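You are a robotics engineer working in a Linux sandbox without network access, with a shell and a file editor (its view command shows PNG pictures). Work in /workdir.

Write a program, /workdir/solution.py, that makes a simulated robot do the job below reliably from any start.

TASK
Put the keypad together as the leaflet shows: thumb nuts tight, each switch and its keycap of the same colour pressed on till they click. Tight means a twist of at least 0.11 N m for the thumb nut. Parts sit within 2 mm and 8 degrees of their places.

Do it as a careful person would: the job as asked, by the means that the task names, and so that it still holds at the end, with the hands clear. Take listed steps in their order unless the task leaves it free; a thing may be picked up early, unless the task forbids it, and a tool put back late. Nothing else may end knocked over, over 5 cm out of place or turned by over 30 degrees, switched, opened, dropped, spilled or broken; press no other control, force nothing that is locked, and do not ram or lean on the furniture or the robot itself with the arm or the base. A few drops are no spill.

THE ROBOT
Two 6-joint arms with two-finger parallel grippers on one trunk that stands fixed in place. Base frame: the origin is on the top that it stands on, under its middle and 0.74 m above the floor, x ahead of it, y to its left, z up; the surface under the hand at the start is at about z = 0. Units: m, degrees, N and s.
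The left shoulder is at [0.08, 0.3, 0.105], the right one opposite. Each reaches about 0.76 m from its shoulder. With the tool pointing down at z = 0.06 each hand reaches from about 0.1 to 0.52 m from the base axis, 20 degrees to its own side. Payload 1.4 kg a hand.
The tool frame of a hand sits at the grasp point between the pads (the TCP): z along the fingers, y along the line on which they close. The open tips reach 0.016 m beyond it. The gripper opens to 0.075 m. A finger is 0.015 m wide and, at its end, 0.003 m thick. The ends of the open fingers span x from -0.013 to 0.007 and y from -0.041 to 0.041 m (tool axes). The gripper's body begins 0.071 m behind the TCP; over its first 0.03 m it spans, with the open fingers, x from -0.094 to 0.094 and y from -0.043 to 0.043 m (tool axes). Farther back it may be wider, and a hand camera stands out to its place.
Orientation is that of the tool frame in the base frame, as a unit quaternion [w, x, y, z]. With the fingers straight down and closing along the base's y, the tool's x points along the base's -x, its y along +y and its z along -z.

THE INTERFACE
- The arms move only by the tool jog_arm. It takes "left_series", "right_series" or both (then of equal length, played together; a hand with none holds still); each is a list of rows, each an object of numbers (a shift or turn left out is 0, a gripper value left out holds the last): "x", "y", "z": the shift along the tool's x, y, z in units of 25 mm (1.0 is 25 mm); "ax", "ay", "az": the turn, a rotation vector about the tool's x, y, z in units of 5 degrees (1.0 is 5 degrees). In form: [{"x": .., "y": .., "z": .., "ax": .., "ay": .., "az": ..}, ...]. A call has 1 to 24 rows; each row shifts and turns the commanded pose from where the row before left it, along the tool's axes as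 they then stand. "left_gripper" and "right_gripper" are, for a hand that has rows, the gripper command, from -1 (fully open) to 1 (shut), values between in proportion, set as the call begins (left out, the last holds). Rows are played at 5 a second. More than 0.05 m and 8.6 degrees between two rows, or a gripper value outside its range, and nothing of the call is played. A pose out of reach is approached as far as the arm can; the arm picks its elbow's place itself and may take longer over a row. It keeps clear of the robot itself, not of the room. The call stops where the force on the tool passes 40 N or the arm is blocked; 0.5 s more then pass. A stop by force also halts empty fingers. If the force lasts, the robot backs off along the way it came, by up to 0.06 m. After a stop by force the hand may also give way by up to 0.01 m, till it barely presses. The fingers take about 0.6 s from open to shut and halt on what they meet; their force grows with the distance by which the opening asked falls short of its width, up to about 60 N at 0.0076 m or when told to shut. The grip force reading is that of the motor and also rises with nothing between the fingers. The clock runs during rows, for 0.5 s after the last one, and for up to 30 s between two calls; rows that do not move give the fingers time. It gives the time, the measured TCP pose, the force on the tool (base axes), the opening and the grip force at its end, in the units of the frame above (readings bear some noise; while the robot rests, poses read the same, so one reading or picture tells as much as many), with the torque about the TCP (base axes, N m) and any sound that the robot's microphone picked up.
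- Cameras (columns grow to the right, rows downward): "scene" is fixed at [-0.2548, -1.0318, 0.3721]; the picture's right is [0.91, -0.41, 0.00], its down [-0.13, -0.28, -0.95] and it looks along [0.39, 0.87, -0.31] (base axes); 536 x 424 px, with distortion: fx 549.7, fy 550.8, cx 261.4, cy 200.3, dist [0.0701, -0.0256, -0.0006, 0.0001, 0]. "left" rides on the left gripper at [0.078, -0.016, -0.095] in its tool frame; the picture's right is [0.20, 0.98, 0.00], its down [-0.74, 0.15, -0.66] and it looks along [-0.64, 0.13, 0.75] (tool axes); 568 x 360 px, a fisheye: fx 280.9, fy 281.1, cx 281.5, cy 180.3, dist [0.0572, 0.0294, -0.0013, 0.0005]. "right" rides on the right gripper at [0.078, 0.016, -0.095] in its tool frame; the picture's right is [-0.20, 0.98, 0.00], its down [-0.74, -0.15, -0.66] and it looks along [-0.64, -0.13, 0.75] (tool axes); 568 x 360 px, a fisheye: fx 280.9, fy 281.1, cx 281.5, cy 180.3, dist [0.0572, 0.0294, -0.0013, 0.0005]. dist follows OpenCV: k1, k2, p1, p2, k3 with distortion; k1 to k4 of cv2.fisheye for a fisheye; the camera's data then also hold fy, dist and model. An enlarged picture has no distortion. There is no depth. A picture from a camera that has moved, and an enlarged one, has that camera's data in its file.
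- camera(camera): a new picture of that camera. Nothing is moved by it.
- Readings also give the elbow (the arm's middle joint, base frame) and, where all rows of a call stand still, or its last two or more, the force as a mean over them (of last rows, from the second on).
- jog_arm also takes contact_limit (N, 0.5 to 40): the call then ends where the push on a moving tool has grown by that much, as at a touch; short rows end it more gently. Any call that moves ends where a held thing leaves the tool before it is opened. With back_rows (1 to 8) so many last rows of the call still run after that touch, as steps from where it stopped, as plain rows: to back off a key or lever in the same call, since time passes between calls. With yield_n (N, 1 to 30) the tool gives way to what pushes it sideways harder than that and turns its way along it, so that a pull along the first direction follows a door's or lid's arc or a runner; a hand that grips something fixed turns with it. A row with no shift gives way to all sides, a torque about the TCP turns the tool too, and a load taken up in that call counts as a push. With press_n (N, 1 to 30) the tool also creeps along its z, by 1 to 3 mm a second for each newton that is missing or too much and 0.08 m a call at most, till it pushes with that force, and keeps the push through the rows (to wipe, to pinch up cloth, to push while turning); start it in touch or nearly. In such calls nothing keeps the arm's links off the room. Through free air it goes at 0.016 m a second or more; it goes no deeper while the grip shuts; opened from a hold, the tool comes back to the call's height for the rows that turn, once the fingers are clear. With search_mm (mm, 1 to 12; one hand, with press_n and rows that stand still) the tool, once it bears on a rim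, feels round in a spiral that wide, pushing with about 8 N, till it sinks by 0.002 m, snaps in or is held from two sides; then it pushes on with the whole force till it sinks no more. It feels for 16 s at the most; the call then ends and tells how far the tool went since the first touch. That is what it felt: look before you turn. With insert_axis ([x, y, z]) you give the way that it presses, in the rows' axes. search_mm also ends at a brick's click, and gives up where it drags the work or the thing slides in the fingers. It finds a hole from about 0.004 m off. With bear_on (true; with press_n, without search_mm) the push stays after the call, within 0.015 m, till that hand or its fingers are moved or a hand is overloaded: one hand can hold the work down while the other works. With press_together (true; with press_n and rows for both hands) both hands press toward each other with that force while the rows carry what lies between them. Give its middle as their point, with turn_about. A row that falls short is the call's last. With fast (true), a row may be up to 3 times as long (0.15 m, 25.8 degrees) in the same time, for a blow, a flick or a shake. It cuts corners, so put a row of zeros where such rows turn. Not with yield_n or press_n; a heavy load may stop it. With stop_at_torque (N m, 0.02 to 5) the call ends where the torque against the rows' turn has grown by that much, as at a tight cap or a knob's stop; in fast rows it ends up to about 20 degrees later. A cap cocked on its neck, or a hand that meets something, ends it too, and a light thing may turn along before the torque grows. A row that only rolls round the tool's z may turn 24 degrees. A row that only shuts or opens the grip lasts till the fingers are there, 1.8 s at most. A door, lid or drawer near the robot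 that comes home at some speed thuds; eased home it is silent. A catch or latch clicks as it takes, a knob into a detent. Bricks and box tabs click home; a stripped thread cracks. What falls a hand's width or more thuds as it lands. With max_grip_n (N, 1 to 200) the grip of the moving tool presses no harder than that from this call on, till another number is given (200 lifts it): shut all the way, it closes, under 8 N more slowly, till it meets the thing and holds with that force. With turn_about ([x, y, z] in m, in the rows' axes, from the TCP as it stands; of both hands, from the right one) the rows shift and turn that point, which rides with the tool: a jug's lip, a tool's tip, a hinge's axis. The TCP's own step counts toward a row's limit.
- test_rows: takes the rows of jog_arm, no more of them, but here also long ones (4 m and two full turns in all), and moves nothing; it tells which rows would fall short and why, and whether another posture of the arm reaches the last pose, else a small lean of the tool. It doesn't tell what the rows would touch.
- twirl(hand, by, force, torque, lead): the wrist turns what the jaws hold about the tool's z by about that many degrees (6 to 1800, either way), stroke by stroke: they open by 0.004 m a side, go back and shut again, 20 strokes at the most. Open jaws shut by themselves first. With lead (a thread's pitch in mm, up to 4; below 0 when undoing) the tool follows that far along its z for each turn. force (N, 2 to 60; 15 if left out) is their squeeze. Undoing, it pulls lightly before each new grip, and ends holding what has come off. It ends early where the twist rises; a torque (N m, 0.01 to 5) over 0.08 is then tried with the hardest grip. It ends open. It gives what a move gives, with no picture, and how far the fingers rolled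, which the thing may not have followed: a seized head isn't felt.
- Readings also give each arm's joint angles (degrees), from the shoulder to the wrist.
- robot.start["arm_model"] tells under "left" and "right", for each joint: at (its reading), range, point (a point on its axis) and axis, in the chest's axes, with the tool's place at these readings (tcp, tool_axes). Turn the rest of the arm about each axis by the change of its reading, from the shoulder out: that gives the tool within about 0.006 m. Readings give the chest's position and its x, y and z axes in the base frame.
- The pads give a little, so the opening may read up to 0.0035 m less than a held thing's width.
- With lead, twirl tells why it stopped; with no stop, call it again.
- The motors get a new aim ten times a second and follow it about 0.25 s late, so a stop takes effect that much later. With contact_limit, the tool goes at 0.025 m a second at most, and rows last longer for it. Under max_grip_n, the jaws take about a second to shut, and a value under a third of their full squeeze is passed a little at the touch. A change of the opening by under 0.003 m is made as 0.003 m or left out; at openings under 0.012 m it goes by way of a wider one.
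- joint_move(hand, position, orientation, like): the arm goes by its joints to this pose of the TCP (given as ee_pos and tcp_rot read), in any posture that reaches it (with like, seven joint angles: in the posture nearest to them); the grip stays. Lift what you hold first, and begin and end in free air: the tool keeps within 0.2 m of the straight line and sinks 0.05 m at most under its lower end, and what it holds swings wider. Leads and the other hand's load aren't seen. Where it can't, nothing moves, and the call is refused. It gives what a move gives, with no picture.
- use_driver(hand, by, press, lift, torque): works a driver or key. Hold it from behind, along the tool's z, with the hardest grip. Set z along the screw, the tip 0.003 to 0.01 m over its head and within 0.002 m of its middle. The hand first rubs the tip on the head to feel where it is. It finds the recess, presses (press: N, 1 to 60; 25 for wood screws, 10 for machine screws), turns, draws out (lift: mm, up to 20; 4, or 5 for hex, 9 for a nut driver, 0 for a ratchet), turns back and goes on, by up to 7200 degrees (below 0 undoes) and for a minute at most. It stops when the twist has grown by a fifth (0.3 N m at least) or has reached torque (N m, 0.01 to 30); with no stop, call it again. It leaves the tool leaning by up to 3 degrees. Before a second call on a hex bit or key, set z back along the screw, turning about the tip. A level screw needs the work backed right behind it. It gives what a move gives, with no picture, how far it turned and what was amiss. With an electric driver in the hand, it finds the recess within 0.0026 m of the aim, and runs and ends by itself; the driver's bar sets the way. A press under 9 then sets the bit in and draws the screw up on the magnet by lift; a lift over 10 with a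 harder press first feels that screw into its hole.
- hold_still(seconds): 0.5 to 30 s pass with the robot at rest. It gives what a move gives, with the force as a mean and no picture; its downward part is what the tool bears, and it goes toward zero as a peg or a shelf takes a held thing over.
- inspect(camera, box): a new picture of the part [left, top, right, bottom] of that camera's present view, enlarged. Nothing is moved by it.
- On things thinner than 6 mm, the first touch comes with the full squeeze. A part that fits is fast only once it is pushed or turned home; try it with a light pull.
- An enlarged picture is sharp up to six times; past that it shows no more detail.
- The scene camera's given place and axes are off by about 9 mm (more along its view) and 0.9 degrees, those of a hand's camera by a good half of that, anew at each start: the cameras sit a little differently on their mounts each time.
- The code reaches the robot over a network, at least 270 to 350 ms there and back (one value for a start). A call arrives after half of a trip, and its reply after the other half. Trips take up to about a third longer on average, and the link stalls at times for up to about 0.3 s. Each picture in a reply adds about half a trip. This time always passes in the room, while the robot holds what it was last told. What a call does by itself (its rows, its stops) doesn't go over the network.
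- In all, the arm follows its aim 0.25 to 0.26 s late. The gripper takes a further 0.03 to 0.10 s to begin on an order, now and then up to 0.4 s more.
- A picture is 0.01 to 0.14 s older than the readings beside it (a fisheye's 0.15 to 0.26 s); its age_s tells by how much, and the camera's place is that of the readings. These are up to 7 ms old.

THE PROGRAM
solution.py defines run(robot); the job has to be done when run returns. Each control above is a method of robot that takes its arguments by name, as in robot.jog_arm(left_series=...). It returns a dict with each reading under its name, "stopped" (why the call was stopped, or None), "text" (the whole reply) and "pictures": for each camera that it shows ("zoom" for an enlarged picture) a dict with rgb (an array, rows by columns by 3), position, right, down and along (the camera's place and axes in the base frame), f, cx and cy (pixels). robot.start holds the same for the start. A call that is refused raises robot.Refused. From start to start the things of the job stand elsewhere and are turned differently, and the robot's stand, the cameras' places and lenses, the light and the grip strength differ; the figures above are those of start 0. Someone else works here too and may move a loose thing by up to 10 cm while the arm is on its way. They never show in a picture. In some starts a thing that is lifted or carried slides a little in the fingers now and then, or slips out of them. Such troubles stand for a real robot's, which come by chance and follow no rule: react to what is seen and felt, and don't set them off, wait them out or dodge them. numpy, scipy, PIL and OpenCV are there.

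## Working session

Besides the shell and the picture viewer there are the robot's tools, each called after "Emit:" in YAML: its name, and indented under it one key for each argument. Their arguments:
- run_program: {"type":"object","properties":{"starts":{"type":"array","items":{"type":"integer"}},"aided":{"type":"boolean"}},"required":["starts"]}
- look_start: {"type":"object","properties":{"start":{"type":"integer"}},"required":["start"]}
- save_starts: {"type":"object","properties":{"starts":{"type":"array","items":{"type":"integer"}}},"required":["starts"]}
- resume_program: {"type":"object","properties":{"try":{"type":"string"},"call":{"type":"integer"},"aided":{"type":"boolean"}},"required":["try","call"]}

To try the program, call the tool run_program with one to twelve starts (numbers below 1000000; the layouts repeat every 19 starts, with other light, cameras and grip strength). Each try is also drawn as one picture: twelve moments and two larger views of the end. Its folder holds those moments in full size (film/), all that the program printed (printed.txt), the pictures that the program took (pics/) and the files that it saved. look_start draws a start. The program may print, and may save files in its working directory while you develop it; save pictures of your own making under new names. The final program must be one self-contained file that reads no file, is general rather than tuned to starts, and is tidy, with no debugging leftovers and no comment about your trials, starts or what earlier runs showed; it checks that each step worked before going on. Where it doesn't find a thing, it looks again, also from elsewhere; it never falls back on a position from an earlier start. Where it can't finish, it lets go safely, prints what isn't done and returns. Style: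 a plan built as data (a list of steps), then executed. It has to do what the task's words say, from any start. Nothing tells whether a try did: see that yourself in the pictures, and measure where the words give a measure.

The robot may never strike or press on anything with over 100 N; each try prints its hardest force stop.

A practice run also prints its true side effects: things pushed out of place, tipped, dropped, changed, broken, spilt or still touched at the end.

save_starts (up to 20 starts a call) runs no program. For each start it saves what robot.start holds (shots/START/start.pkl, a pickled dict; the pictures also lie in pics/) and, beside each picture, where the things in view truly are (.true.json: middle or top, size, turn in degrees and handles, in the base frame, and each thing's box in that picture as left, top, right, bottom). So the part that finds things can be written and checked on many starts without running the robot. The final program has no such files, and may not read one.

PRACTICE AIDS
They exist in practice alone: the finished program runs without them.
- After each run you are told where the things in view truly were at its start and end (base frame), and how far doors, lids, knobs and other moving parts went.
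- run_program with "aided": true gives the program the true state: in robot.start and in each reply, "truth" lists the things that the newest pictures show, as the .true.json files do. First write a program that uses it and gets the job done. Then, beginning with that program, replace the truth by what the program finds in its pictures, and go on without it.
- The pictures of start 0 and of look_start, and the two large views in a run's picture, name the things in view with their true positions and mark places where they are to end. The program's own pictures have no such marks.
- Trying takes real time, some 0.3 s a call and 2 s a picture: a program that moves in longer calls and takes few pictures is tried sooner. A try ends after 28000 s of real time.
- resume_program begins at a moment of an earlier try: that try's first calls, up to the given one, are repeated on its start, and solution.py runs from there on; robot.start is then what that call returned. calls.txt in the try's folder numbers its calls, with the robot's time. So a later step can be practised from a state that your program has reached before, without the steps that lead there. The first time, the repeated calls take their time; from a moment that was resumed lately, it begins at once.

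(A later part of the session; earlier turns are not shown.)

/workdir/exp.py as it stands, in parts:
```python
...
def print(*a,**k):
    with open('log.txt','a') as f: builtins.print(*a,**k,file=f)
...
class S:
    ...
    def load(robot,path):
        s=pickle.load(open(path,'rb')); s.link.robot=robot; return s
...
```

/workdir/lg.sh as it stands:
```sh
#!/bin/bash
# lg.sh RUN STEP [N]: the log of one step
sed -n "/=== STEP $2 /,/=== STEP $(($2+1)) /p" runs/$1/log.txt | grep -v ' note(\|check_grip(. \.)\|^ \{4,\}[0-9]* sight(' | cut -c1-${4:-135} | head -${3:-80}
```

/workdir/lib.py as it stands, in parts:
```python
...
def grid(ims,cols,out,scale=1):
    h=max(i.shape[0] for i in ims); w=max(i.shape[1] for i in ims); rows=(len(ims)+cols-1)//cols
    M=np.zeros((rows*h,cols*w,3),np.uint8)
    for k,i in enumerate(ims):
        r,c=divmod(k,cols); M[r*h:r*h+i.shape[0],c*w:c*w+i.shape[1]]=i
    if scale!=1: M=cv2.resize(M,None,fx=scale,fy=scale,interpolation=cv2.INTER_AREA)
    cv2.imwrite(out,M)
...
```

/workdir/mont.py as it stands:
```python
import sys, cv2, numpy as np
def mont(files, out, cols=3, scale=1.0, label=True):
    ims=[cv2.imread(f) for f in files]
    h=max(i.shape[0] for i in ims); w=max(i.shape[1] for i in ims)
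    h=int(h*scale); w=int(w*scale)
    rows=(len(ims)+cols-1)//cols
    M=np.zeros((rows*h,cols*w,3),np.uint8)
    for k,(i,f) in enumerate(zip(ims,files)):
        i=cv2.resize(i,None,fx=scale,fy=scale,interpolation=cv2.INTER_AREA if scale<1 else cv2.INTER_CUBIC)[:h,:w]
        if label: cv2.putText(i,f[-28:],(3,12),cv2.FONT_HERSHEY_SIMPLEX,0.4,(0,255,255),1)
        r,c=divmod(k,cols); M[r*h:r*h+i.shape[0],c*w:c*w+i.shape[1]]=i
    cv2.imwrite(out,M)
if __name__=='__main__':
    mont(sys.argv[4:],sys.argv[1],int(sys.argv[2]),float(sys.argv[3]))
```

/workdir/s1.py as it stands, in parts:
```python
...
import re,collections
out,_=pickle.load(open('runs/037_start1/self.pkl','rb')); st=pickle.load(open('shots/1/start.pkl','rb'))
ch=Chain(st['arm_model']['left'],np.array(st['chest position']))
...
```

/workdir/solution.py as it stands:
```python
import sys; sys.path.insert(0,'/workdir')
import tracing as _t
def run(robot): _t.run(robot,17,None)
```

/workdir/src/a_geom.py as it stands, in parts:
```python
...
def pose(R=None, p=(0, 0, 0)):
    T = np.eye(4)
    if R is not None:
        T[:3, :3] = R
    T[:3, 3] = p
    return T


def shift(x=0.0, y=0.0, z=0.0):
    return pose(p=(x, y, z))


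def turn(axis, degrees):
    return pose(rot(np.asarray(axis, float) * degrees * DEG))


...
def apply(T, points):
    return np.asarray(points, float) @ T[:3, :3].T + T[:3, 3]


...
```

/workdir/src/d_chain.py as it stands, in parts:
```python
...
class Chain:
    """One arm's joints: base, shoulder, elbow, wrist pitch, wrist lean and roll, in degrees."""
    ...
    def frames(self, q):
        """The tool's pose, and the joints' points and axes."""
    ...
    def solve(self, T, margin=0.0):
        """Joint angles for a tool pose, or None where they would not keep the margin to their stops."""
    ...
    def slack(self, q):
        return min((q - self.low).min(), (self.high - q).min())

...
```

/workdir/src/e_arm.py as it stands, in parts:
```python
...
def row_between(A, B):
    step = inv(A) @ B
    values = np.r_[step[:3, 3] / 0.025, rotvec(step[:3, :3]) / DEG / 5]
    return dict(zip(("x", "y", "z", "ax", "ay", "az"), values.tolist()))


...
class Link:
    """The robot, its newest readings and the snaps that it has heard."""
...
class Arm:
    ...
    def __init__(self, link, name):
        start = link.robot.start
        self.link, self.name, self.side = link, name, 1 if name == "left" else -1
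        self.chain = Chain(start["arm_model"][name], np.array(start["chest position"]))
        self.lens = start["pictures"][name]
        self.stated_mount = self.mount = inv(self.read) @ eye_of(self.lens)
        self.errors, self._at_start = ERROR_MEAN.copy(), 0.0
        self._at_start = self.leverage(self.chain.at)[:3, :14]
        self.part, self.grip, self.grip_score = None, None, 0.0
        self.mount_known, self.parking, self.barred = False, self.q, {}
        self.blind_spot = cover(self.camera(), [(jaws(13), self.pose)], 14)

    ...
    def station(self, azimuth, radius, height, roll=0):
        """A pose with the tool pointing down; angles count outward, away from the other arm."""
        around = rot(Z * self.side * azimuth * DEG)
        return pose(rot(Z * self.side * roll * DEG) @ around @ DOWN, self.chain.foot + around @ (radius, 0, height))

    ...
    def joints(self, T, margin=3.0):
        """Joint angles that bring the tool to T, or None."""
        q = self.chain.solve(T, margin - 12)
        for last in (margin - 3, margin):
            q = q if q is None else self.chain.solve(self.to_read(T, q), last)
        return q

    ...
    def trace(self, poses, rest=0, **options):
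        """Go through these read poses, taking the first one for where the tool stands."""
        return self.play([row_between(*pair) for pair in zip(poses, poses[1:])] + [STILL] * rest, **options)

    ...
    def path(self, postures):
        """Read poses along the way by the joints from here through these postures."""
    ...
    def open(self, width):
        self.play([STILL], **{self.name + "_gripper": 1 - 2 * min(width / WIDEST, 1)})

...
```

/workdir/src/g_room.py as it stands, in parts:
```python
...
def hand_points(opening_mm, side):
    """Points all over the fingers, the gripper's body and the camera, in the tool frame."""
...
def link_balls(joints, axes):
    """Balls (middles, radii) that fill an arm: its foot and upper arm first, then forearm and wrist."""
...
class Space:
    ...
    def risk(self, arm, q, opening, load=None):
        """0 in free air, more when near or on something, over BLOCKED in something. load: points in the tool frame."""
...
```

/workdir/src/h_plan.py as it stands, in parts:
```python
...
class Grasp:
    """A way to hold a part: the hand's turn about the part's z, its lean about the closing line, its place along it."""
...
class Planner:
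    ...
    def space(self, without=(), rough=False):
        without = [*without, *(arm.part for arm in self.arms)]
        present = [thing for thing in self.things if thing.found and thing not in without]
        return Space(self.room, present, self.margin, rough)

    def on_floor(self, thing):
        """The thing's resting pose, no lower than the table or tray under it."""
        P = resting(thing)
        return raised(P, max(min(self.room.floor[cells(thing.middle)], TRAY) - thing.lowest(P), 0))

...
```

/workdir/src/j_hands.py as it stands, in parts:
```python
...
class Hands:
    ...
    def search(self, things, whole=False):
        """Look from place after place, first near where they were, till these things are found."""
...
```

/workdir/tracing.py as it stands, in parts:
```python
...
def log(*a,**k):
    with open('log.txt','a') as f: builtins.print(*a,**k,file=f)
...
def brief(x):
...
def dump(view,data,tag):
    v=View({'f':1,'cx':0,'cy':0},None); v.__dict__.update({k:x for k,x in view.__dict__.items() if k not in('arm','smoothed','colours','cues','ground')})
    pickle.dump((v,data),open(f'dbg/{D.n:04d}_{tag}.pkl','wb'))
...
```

View /workdir/v/a.png

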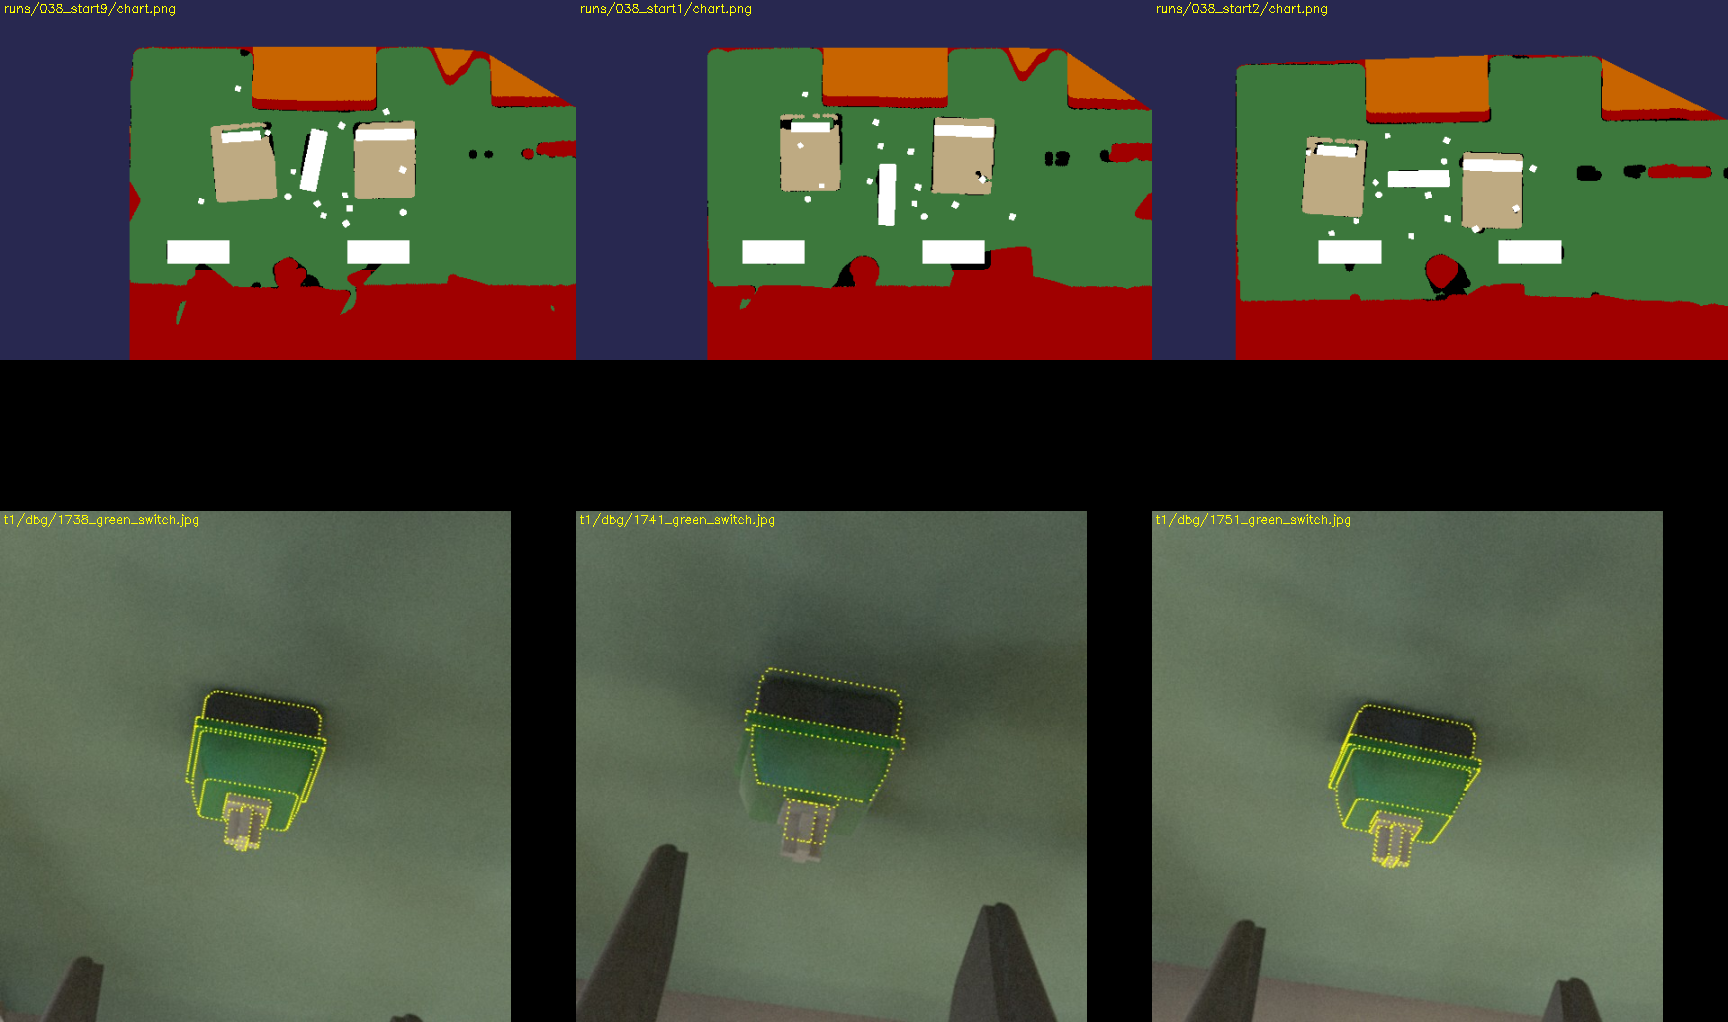

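```bash
cd /workdir; cat > p1.py <<'E'
from tracing import *
for run,nm in(('038_start9','red switch'),('038_start2','red switch')):
    job,n=pickle.load(open(f'runs/{run}/step5.pkl','rb')); pl=job.planner; th=[t for t in job.things if str(t)==nm][0]; print(run,brief(th.T))
    sp=pl.space([th],rough=True); P=pl.on_floor(th); arm=pl.arms[0]; print(arm.chain.low,arm.chain.high,arm.errors[:6].round(1))
    for yaw in range(0,360,90):
        for lean in range(-42,45,6):
            g=Grasp('switch',yaw,lean); T=g.on(P); q=arm.chain.solve(T,-15)
            if q is None: continue
            q2=arm.joints(T,-15); q3=arm.joints(T@shift(z=-STAND_OFF),-15)
            if q2 is None or arm.chain.slack(q2)<-3: continue
            r=sp.risk(arm,q2,0.028)
            if r<75: print(yaw,lean,q2.round(),'slack %.0f risk %.0f'%(arm.chain.slack(q2),r),None if q3 is None else '%.0f %.0f'%(arm.chain.slack(q3),sp.risk(arm,q3,0.028)))
E
python p1.py; grep -c "test_rows" runs/038_start2/log.txt; ./lg.sh 038_start2 5 12 150
```

```text
038_start9 <606 170 3 h-99 t1>
[-148.  -88.    2.  -88.    2. -118.] [173. 118. 175.  88. 178. 118.] [ 0.   0.3  0.3 -3.9 -0.6  1.6]
90 -42 [14. 43. 77. 22. 94.  3.] slack 66 risk 56 64 0
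90 -36 [14. 48. 64. 35. 93.  3.] slack 53 risk 57 50 1
90 -30 [14. 56. 48. 50. 93.  3.] slack 38 risk 58 35 2
038_start2 <122 361 3 h99 t1>
[-148.  -88.    2.  -88.    2. -118.] [173. 118. 175.  88. 178. 118.] [-0.   0.4  0.3 -0.5  0.3  0.5]
0 12 [-70. -19. 147.  64.  85.  29.] slack 24 risk 71 13 64
0 18 [-73. -12. 144.  64.  83.  26.] slack 24 risk 64 12 8
0 24 [-75.  -5. 142.  66.  81.  23.] slack 22 risk 9 11 4
0 30 [-77.   2. 140.  67.  80.  20.] slack 21 risk 10 10 1
0 36 [-78.   9. 137.  69.  79.  18.] slack 19 risk 14 8 0
0 42 [-80.  15. 134.  71.  78.  15.] slack 17 risk 72 7 0
270 30 [-23.   6. 136.  69.  97. -12.] slack 19 risk 71 9 8
270 36 [-23.  13. 133.  71.  98. -11.] slack 17 risk 74 7 4
5
=== STEP 5 click the red switch call 488 t 812 real 877
  [489 test_rows] None ["left hand would fall short: row 14 (row 14: the arm would meet the robot's body; short by 0.034 m and 3.0 degrees; no clear p
489 choose(click the red switch [red switch]) -> [None None None]  
PRINT click the red switch: there is no way to take it
491 search([red switch])
  492 open(L 0.013) -> None F[0.4, 0.1, 0.2] w12.7 tw 0.04 
  497 travel(L <294 435 150 h-60 t0>) -> None  
  497 scan(L)
    499 rec hue 5 [127. 364.   9.] switch 1.14 <120 363 -1 h99 t0> tilt 0
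    = (0, array([-0.5,  0.3,  0.5]))
  [500 test_rows] None ["left hand would fall short: row 10 (row 10: the arm would meet the robot's body; short by 0.006 m and 1.0 degrees; no clear p
500 choose(click the red switch [red switch]) -> [None None None]  
```

```bash
cd /workdir; cat > x3.py <<'E'
import sys; sys.path.insert(0,'/workdir')
from tracing import *
def run(robot):
    link=Link(robot); arms=[Arm(link,'left'),Arm(link,'right')]; arm=arms[0]; ch=arm.chain; rng=np.random.default_rng(0); out=[]
    try:
        arm.trace(arm.path([arm.joints(arm.station(0,0.22,0.1))]))
        def ask(q):
            via=ch.solve(arm.station(0,0.24,0.1)); via=np.r_[q[0],via[1:5],q[5]]
            poses=arm.path([via,q]); poses=[poses[round(k)] for k in np.linspace(0,len(poses)-1,min(len(poses),12))]
            rows=[row_between(*p) for p in zip(poses,poses[1:])]
            t=robot.test_rows(left_series=rows)['text']
            return str(len(rows)) in re.findall(r"\d+", t.partition("fall short")[2].partition("(")[0])
        for opening in (0.024,0.07):
            arm.open(opening); rng=np.random.default_rng(0); n=0
            while n<(900 if opening<0.05 else 100):
                yaw,lean,side,dx,dy=rng.uniform(-180,180),rng.uniform(-42,36),rng.uniform(-25,25),rng.uniform(-0.01,0.03),rng.uniform(-0.02,0.02)
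                T=shift(0.119+dx,0.365+dy,0.008)@turn(Z,yaw)@pose(DOWN)@turn(X,side)@turn(Y,lean)@pose(p=-PAD); q=ch.solve(T,2)
                if q is None: continue
                _,j,a=ch.frames(q); mid,rad=link_balls(j,a); d=(cdist(apply(T,hand_points(24,1)),mid[:5])-rad[:5]).min()
                if d<-0.005: continue
                n+=1; out.append((opening,yaw,lean,side,dx,dy,d,ask(q),q))
        pickle.dump(out,open('self.pkl','wb'))
    except Exception: log(traceback.format_exc())
E
cp x3.py solution.py
```

```text
(no output)
```

Emit:
run_program:
  starts: [2]

```text
start 2: the program ran to its end; ended at 398 s after 1003 calls; force stops 0; side effects: none; picture: runs/039_start2/film.png
truly, at the start (base frame, m): keypad case middle [0.3, 0.07, 0.015], turned -90.0 degrees; circuit board middle [0.397, 0.344, 0.013], turned -95.0 degrees; switch plate middle [0.347, -0.177, 0.016], turned -92.0 degrees; thumb nut middle [0.249, 0.201, 0.006], turned -30.0 degrees; thumb nut middle [0.364, -0.013, 0.006], turned -152.0 degrees; orange switch middle [0.449, 0.172, 0.008], turned -173.0 degrees; yellow switch middle [0.159, 0.279, 0.006], turned -13.0 degrees; green switch middle [0.39, 0.436, 0.014], turned -4.0 degrees; blue switch middle [0.29, 0.214, 0.008], turned -134.0 degrees; purple switch middle [0.107, 0.112, 0.008], turned -5.0 degrees; red keycap middle [0.432, -0.024, 0.006], turned 157.0 degrees; orange keycap middle [0.338, -0.312, 0.006], turned 57.0 degrees; yellow keycap middle [0.244, 0.037, 0.006], turned -173.0 degrees; green keycap middle [0.202, -0.254, 0.012], turned -58.0 degrees; blue keycap middle [0.132, -0.122, 0.01], turned 120.0 degrees; purple keycap middle [0.166, -0.017, 0.006], turned 84.0 degrees
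truly, at the end (base frame, m): keypad case middle [0.3, 0.07, 0.015], turned -90.0 degrees; circuit board middle [0.397, 0.344, 0.013], turned -95.0 degrees; switch plate middle [0.347, -0.177, 0.016], turned -92.0 degrees; thumb nut middle [0.249, 0.201, 0.006], turned -30.0 degrees; thumb nut middle [0.364, -0.013, 0.006], turned -152.0 degrees; orange switch middle [0.449, 0.172, 0.008], turned -173.0 degrees; yellow switch middle [0.159, 0.279, 0.006], turned -13.0 degrees; green switch middle [0.39, 0.436, 0.014], turned -4.0 degrees; blue switch middle [0.29, 0.214, 0.008], turned -134.0 degrees; purple switch middle [0.107, 0.112, 0.008], turned -5.0 degrees; red keycap middle [0.432, -0.024, 0.006], turned 157.0 degrees; orange keycap middle [0.338, -0.312, 0.006], turned 57.0 degrees; yellow keycap middle [0.244, 0.037, 0.006], turned -173.0 degrees; green keycap middle [0.202, -0.254, 0.012], turned -58.0 degrees; blue keycap middle [0.132, -0.122, 0.01], turned 120.0 degrees; purple keycap middle [0.166, -0.017, 0.006], turned 84.0 degrees
```

```bash
cd /workdir; cat > s2.py <<'E'
from lib import *
out=pickle.load(open('runs/039_start2/self.pkl','rb')); st=pickle.load(open('shots/2/start.pkl','rb'))
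ch=Chain(st['arm_model']['left'],np.array(st['chest position']))
A=np.array([o[:8] for o in out],float); a=A[:900]; print('allowed',(a[:,7]==0).sum(),'same when open:',(A[900:,7]==A[:100,7]).mean())
ok=a[a[:,7]==0]; near=ok[(np.abs(ok[:,4])<0.008)&(np.abs(ok[:,5])<0.009)]; print(np.c_[near[:,1:4].round(),near[:,4:7]*1e3].round())
# which single sphere in the hand vs vertical capsule explains it?
Q=[o[8] for o in out[:900]]+[o[0] for o in pickle.load(open('runs/037_start1/self.pkl','rb'))[0][:500]]
import re
y=np.r_[a[:,7],[('fall short' in t and re.search(r'\b%d\b'%n,t.split('(')[0]) is not None) for q,n,t in pickle.load(open('runs/037_start1/self.pkl','rb'))[0][:500]]]>0
F=[ch.frames(q) for q in Q]; T=np.array([f[0] for f in F]); pickle.dump((F,y,ch.foot),open('/tmp/self2.pkl','wb'))
for z in(0.016,0,-0.02,-0.04):
    P=T[:,:3,3]+T[:,:3,2]*z-ch.foot; r=np.hypot(P[:,0],P[:,1]); print(z,'min r allowed',np.sort(r[~y])[:6]*1e3)
P=T[:,:3,3]-ch.foot
import matplotlib; matplotlib.use('Agg'); import matplotlib.pyplot as plt
fig,ax=plt.subplots(1,2,figsize=(14,7)); ax[0].scatter(P[y,1],P[y,0],c='r',s=4); ax[0].scatter(P[~y,1],P[~y,0],c='g',s=6); ax[0].axis('equal'); ax[0].grid()
r=np.hypot(P[:,0],P[:,1]); ax[1].scatter(r[y],P[y,2],c='r',s=4); ax[1].scatter(r[~y],P[~y,2],c='g',s=6); ax[1].grid(); plt.tight_layout(); plt.savefig('v/a.png',dpi=80)
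E
python s2.py
```

```text
allowed 542 same when open: 0.74
[[140. -36. -25.   2.  -4.  17.]
 [ 95.   1. -16.   5.  -8.   1.]
 [ 84.  31.  -5.   5.   1.  30.]
 [ 52.  10. -23.   7.   7.  -2.]
 [-75.  -4.  23.   8.  -5.   7.]
 [116.   1. -23.   5.  -9.   7.]
 [-49.  -3.  10.   8.  -3.  -1.]
 [ 99.  10. -23.  -3.   5.  20.]
 [ 82.  22.  -7.   2.   4.  20.]
 [ -4.   1.  25.  -1.  -2.  10.]
 [-30.  22.  18.   4.   8.  21.]
 [ 94.  12. -21.   1.   7.  26.]
 [ 91.  20. -19.   6.  -6.  26.]
 [ 13.   3.  18.   4.   2.  -5.]
 [104.  -3. -17.   6.   7.   8.]
 [-20.  32.   9.  -5.  -1.  15.]
 [-12.  17.  11.  -2.   3.  10.]
 [114. -24. -21.   4.   7.   6.]
 [-35.   8.  13.  -6.   5.  -0.]
 [-42.  26.  10.   4.  -7.   2.]
 [ 82.  32.   1.   4.  -7.  17.]
 [-36.   3.  14.   4.   7.   7.]
 [ 47.  33.  -5.  -2.   7.  10.]
 [ 87.   9. -12.  -3.   9.  19.]
 [  1.   1.  18.  -3.   6.   8.]
 [-34.  33.   6.   2.  -0.  10.]
 [ 77.  14. -25.   6.  -8.  25.]
 [126. -19. -20.   6.  -2.  10.]
 [-39.  17.   8.   5.  -4.  -1.]
 [ 92.  35. -22.  -2.   4.  35.]
 [ -6.  -5.  22.  -2.   2.   4.]
 [ -2.  15.  18.   1.  -2.  15.]
 [ 30.  32. -11.   4.  -8.   9.]
 [ 92.  35. -24.   6.  -8.  31.]
 [-24.  12.  12.   8.   6.  12.]
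 [ 62.  18. -11.  -3.   5.  -1.]
 [ 76.  23.  -1.   7.   2.  11.]
 [104.  -9. -18.   8.  -4.   0.]
 [ 74. -19. -22.   5.   7.   1.]
 [123. -32. -17.   7.   5.  10.]
 [ 73.  17. -16.   5.  -3.  23.]
 [-31.  13.  24.  -1.  -1.  14.]
 [-17.  -4.  17.   3.   1.   1.]
 [ 46.  35.  -3.  -4.   6.   8.]
 [ 69.  29. -10.  -8.  -1.  16.]
 [-77.  21.  22.   5.  -2.   0.]
 [ 74.  10.  -7.   6.   6.   5.]
 [-70.  18.  20.   1.  -5.  -2.]
 [102.   2. -23.   5.   1.  14.]
 [ 85.  31. -21.   4.  -0.  36.]
 [-40.   5.  17.   6.  -9.   2.]
 [  1.   1.  15.   5.  -2.  -2.]
 [-32.  28.  22.   1.   8.  25.]
 [ 88.  11. -23.  -3.  -6.  15.]
 [-44.  25.  23.   4.  -6.  15.]
 [ 24.  35.  12.   1.  -5.   8.]
 [-29.  20.  -2.  -4.   2.  -5.]
 [-42.   4.  20.  -0.   5.  13.]
 [ 17.  33.   6.  -3.   4.   8.]
 [-18.  35.  21.   5.   2.  37.]
 [-19.  14.  23.   2.   6.  24.]]
0.016 min r allowed [66.97 70.65 71.59 72.85 73.3  73.79]
0 min r allowed [71.67 76.69 77.86 78.35 78.99 80.92]
-0.02 min r allowed [77.56 84.06 84.33 84.57 85.13 86.54]
-0.04 min r allowed [83.49 88.42 89.8  90.09 91.54 91.67]Traceback (most recent call last):
  File "/workdir/s2.py", line 14, in <module>
    import matplotlib; matplotlib.use('Agg'); import matplotlib.pyplot as plt
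    ^^^^^^^^^^^^^^^^^
ModuleNotFoundError: No module named 'matplotlib'
```

```bash
cd /workdir; ./lg.sh 038_start4 10 400 130 | grep -v "open(\|travel(\|settle(" | head -64; D=runs/038_start4/dbg; python mont.py v/a.png 6 0.5 $(ls $D/*purple_switch.jpg | head -24)
```

```text
=== STEP 10 click the purple switch call 782 t 1120 real 1271
782 choose(click the purple switch [purple switch]) -> [purple switch L g(90,-90,0)]  
782 approach(L purple switch g(90,-90,0))
  787 refit purple switch 1.03 n255 d [  0.    6.5   1.5  -0.8   0.7 -16.1]
787 choose(click the purple switch [purple switch]) -> [purple switch L g(270,84,0)]  
787 approach(L purple switch g(270,84,0))
  792 refit purple switch 1.05 n417 d [ 2.3  1.9 -3.6 -1.   0.8  0.3]
792 pick(L purple switch g(270,84,0))
  794 refit purple switch 0.92 n409 d [-0.1 -1.6  0.7  1.7 -0.3 -0.5]
  796 refit purple switch 0.87 n409 d [-0.4  0.5  0.1 -0.4  0.1  0.5]
  801 shut(L 30) -> None F[-2.3, -0.2, 1.3] w14.5 
    804 refit purple switch 0.94 n314 d [ 0.2 -0.8  0.9 -0.3 -1.4  0.3]
  804 check_grip(L) -> None (array([ -0. , -13. ,   6.5, -73.9, -72.8, -65.7]), np.float64(0.6)) 
  [807 test_rows] None ["left hand would fall short: row 24 (row 24: the arm would meet the robot's body; short by 0.009 m and 0.0
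816 put_down_pose(L click the purple switch) -> <163 557 6 h-119 t59>  
816 put_down(L <163 557 6 h-119 t59>)
  828 lower(L <163 557 6 h-119 t59>) -> 4.49 F[-0.9, 0.5, 2.0] w14.5 
831 choose(click the purple switch [purple switch]) -> [purple switch L g(90,-36,0)]  
831 approach(L purple switch g(90,-36,0))
  836 refit purple switch 0.97 n230 d [ -1.2  -0.2   7.4 -55.2   0.   -0.8]
836 choose(click the purple switch [purple switch]) -> [purple switch L g(90,-90,0)]  
836 approach(L purple switch g(90,-90,0))
  839 refit purple switch 0.97 n235 d [ 0.4 -0.1 -0.5 -0.1 -0.2  0.1]
839 pick(L purple switch g(90,-90,0))
  842 refit purple switch 0.82 n232 d [-0.2 -0.1 -1.4  2.4 -0.2  0.1]
  844 refit purple switch 0.76 n223 d [-0.2  1.1  0.6  0.5  0.  -0. ]
  849 shut(L 30) -> None F[0.8, -1.7, 4.5] w14.5 
    852 refit purple switch 0.00 n159 d [-0.6  3.4  2.8 -1.5  0.5 -0.7]
    !! check_grip the purple switch can't be made out in the fingers
  !! pick the purple switch can't be made out in the fingers
PRINT click the purple switch: the purple switch can't be made out in the fingers
858 put_down_pose(L click the purple switch) -> <202 530 5 h-30 t50>  
858 put_down(L <202 530 5 h-30 t50>)
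  870 lower(L <202 530 5 h-30 t50>) -> 4.46 F[-2.1, -2.5, 6.8] w14.5 
874 choose(click the purple switch [purple switch]) -> [purple switch L g(90,-36,0)]  
874 approach(L purple switch g(90,-36,0))
  879 refit purple switch 0.68 n231 d [  0.4   0.5   8.6 -59.8  -6.3   3.2]
879 search([purple switch])
  883 scan(L)
    = (1, array([ 1.9, -2.6, -0.6]))
  887 scan(L)
    = (1, array([ 1.9, -2.6, -0.6]))
  893 scan(R)
    = (1, array([ 0.1, -1.8, -3.1]))
  899 scan(L)
    = (1, array([ 1.9, -2.6, -0.6]))
  905 scan(R)
    = (1, array([ 0.1, -1.8, -3.1]))
  909 scan(R)
    = (1, array([ 0.1, -1.8, -3.1]))
  913 scan(R)
    = (1, array([ 0.1, -1.8, -3.1]))
  919 scan(L)
    = (1, array([ 1.9, -2.6, -0.6]))
  925 scan(R)
    = (1, array([ 0.1, -1.8, -3.1]))
  931 scan(L)
    933 rec hue 278 [215. 542.   9.] switch 0.93 <204 537 3 h-96 t70> tilt 110
    = (0, array([ 1.9, -2.6, -0.6]))
933 choose(click the purple switch [purple switch]) -> [purple switch L g(0,-96,0)]  
933 approach(L purple switch g(0,-96,0))
  938 refit purple switch 1.02 n232 d [ 7.1  7.2  0.9 -1.5  1.   7.8]
938 pick(L purple switch g(0,-96,0))
  941 refit purple switch 0.82 n236 d [-0.3 -1.2 -0.6  0.4 -3.1  0.7]
```

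View /workdir/v/a.png

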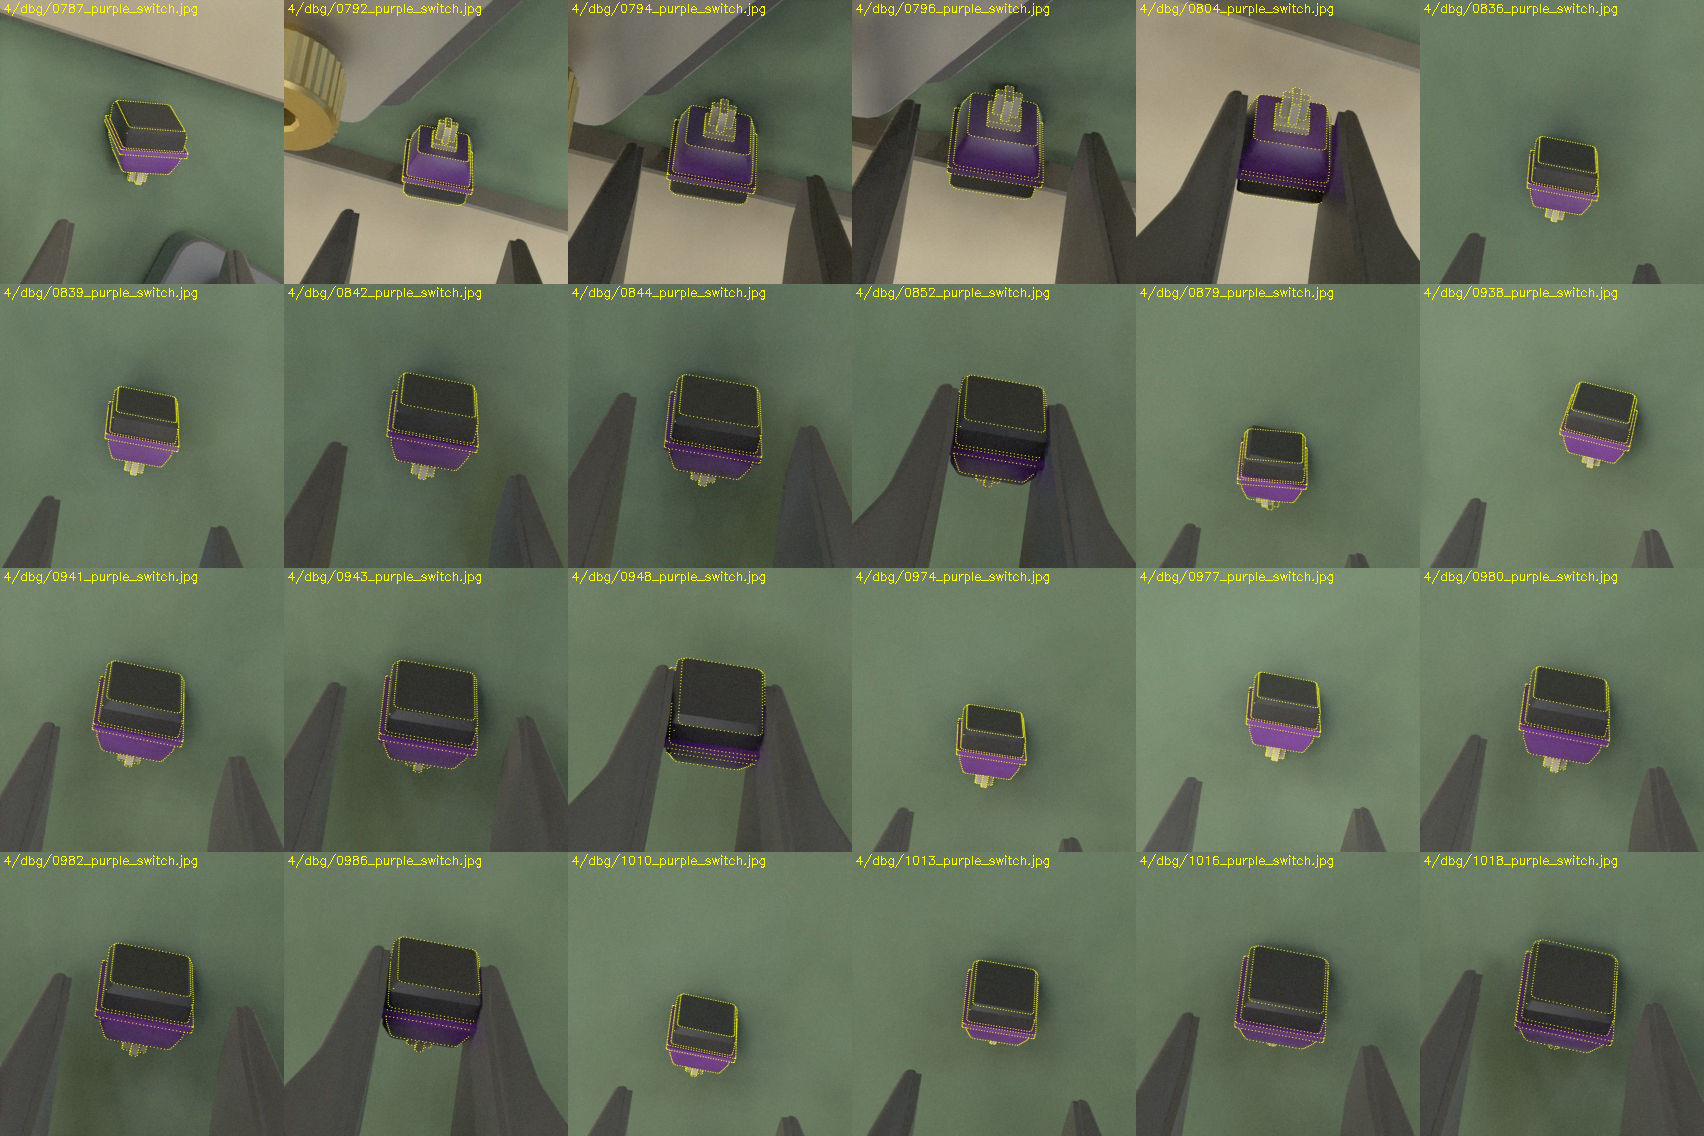

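```bash
cd /workdir; grep -n "STEP\|PRINT" runs/038_start1/log.txt | head -12 | cut -c1-110; grep -B42 -m1 "PRINT tighten the brass nut: the fingers" runs/038_start1/log.txt | grep -v ' note(\|check_grip(. \.)\|^ \{4,\}[0-9]* sight(' | cut -c1-130; grep -A32 -m1 "PRINT tighten the brass nut: the fingers" runs/038_start1/log.txt | grep -v ' note(\|check_grip(. \.)\|^ \{4,\}[0-9]* sight(' | cut -c1-130
```

```text
1:=== STEP 0 stand the case call 0 t 0 real 0
84:=== STEP 1 lay the board call 83 t 94 real 100
190:=== STEP 2 lay the plate call 882 t 477 real 475
257:=== STEP 3 tighten the brass nut call 922 t 524 real 535
409:=== STEP 4 tighten the brass nut call 1058 t 793 real 806
501:PRINT tighten the brass nut: the fingers didn't close on the nut
509:PRINT tighten the brass nut: it doesn't lie on its seat
541:PRINT tighten the brass nut: the right arm was stopped in row 1 (right hand): the force on the tool passed
561:PRINT tighten the brass nut: the brass nut isn't where it was
585:PRINT tighten the brass nut: the brass nut isn't where it was
795:=== STEP 5 click the red switch call 1579 t 1380 real 1340
865:=== STEP 6 click the orange switch call 1625 t 1439 real 1399
    1143 miss [ 0.1 -0.2  6.1 -0.1  0.1  0. ] 0.22 F[1.6, -2.4, 2.4] w16.2
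    1145 miss [ 0.2 -0.2  6.2  0.1 -0.   0. ] 0.28 F[1.1, -2.6, 5.8] w16.2
    1147 miss [ 0.1 -2.1  9.9 -0.5  0.  -0. ] 2.09 F[-0.1, -0.2, -0.9] w16.2
    = (None, 'F[-0.1, -0.2, -0.9] w16.2')
  1147 feed(L <87 0 22 h17 t0>)
    1148 miss [-0.6 -2.   9.9 -0.4 -0.  -0. ] 2.13 F[-0.1, -0.2, -0.9] w16.2
    1150 miss [-0.5  1.7 12.9  0.3 -0.1  0. ] 1.81 F[-0.9, -1.6, 0.1] w16.2
    1152 miss [-0.4  0.2  7.8 -0.   0.  -0. ] 0.40 F[-0.3, -0.2, -0.7] w16.2
    1154 miss [-0.3  0.3  6.   0.1  0.  -0. ] 0.41 F[0.2, -0.6, -0.3] w16.2
    1156 miss [-0.2  0.4  5.9  0.5  0.1  0. ] 0.45 F[0.3, -1.0, 2.2] w16.2
    = (np.float64(4.648794328157722), 'F[0.3, -1.0, 2.2] w16.2')
1156 screw_down(L brass nut True)
  1180 shut(L 200) -> None F[0.6, -1.4, 2.5] w16.2 
  twist 0.01 F[0.6, -2.7, 1.6] w16.2
  1182 open(L 0.03) -> None F[0.7, -1.2, 1.1] w30.2 tw 0.01 
  1185 sight(L brass nut) -> . 0.93 
  1187 settle(L <167 -73 45 h-164 t1>) -> None [-0.5 -0.3 -0.   0.2  0.  -0. ] 
  1188 shut(L 200) -> None F[-0.2, -0.6, 0.0] w0.0 
  !! screw_down the fingers didn't close on the nut
PRINT tighten the brass nut: the fingers didn't close on the nut
PRINT tighten the brass nut: the fingers didn't close on the nut
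1190 open(L 0.012) -> None F[-1.5, 0.9, 0.0] w11.9 tw 0.00 
1191 settle(L <168 -75 77 h-164 t1> 0.006 3) -> None [-0.3  1.2  2.8 -0.4 -0.1 -0. ] 
    1193 refit case 0.89 n799 d [-1.5 -0.9 -1.  -0.8  0.6 -0. ]
  1193 sight(L brass nut) -> . 0.89 
  1193 refit brass nut 0.34 n53 d [-64.1 121.3 -61.  -52.2  42.6   0. ]
1193 locate_on_case(L brass nut) -> [None .] None 
PRINT tighten the brass nut: it doesn't lie on its seat
1195 search([brass nut])
  1198 travel(L <225 14 110 h120 t0>) -> None  
  1198 scan(L)
    1200 refit case 1.01 n928 d [ 1.   0.2  0.8  1.3 -0.5  0.1]
    1201 rec hue 43 [128.  -8.   9.] nut 1.01 <134 -5 8 h130 t90> tilt 90
    = (0, array([-0.1, -2.3,  1.1]))
  [1205 test_rows] None ['right hand would fall short: row 7, 8, 9, 10, 11, 12, 13, 14, 15 (row 7: the arm would meet the other ar
  [1206 test_rows] None ['right hand would fall short: row 7, 8, 9, 10, 11, 12, 13, 14, 15, 16 (row 7: the arm would meet the othe
  [1207 test_rows] None ['right hand would fall short: row 7, 8, 9, 10, 11, 12, 13, 14, 15, 16 (row 7: the arm would meet the othe
  [1208 test_rows] None ['right hand would fall short: row 7, 8, 9, 10, 11, 12, 13, 14, 15, 16 (row 7: the arm would meet the othe
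  [1209 test_rows] None ['right hand would fall short: row 8, 9, 10, 11, 12, 13, 14, 15, 16 (row 8: the arm would meet the other a
  [1210 test_rows] None ['right hand would fall short: row 7, 8, 9, 10, 11, 12, 13, 14, 15 (row 7: the arm would meet the other ar
1210 choose(tighten the brass nut [brass nut]) -> [brass nut R g(150,54,0)]  
1210 approach(R brass nut g(150,54,0))
  1215 travel(R <120 -47 53 h-160 t45>) -> None  
  1216 open(R 0.03) -> None F[0.4, -0.2, -0.3] w29.6 tw -0.01 
  1217 refit brass nut 0.78 n246 d [-0.2  0.1  2.  -0.3 -1.2 -0. ]
1217 pick(R brass nut g(150,54,0))
  1219 settle(R <124 -31 36 h-158 t46> 0.0015 2) -> None [-1.6  0.6  0.2 -0.3 -0.2  0.2] 
  1220 refit brass nut 0.71 n244 d [-0.8 -0.  -0.4 -0.1  0.4 -0. ]
```

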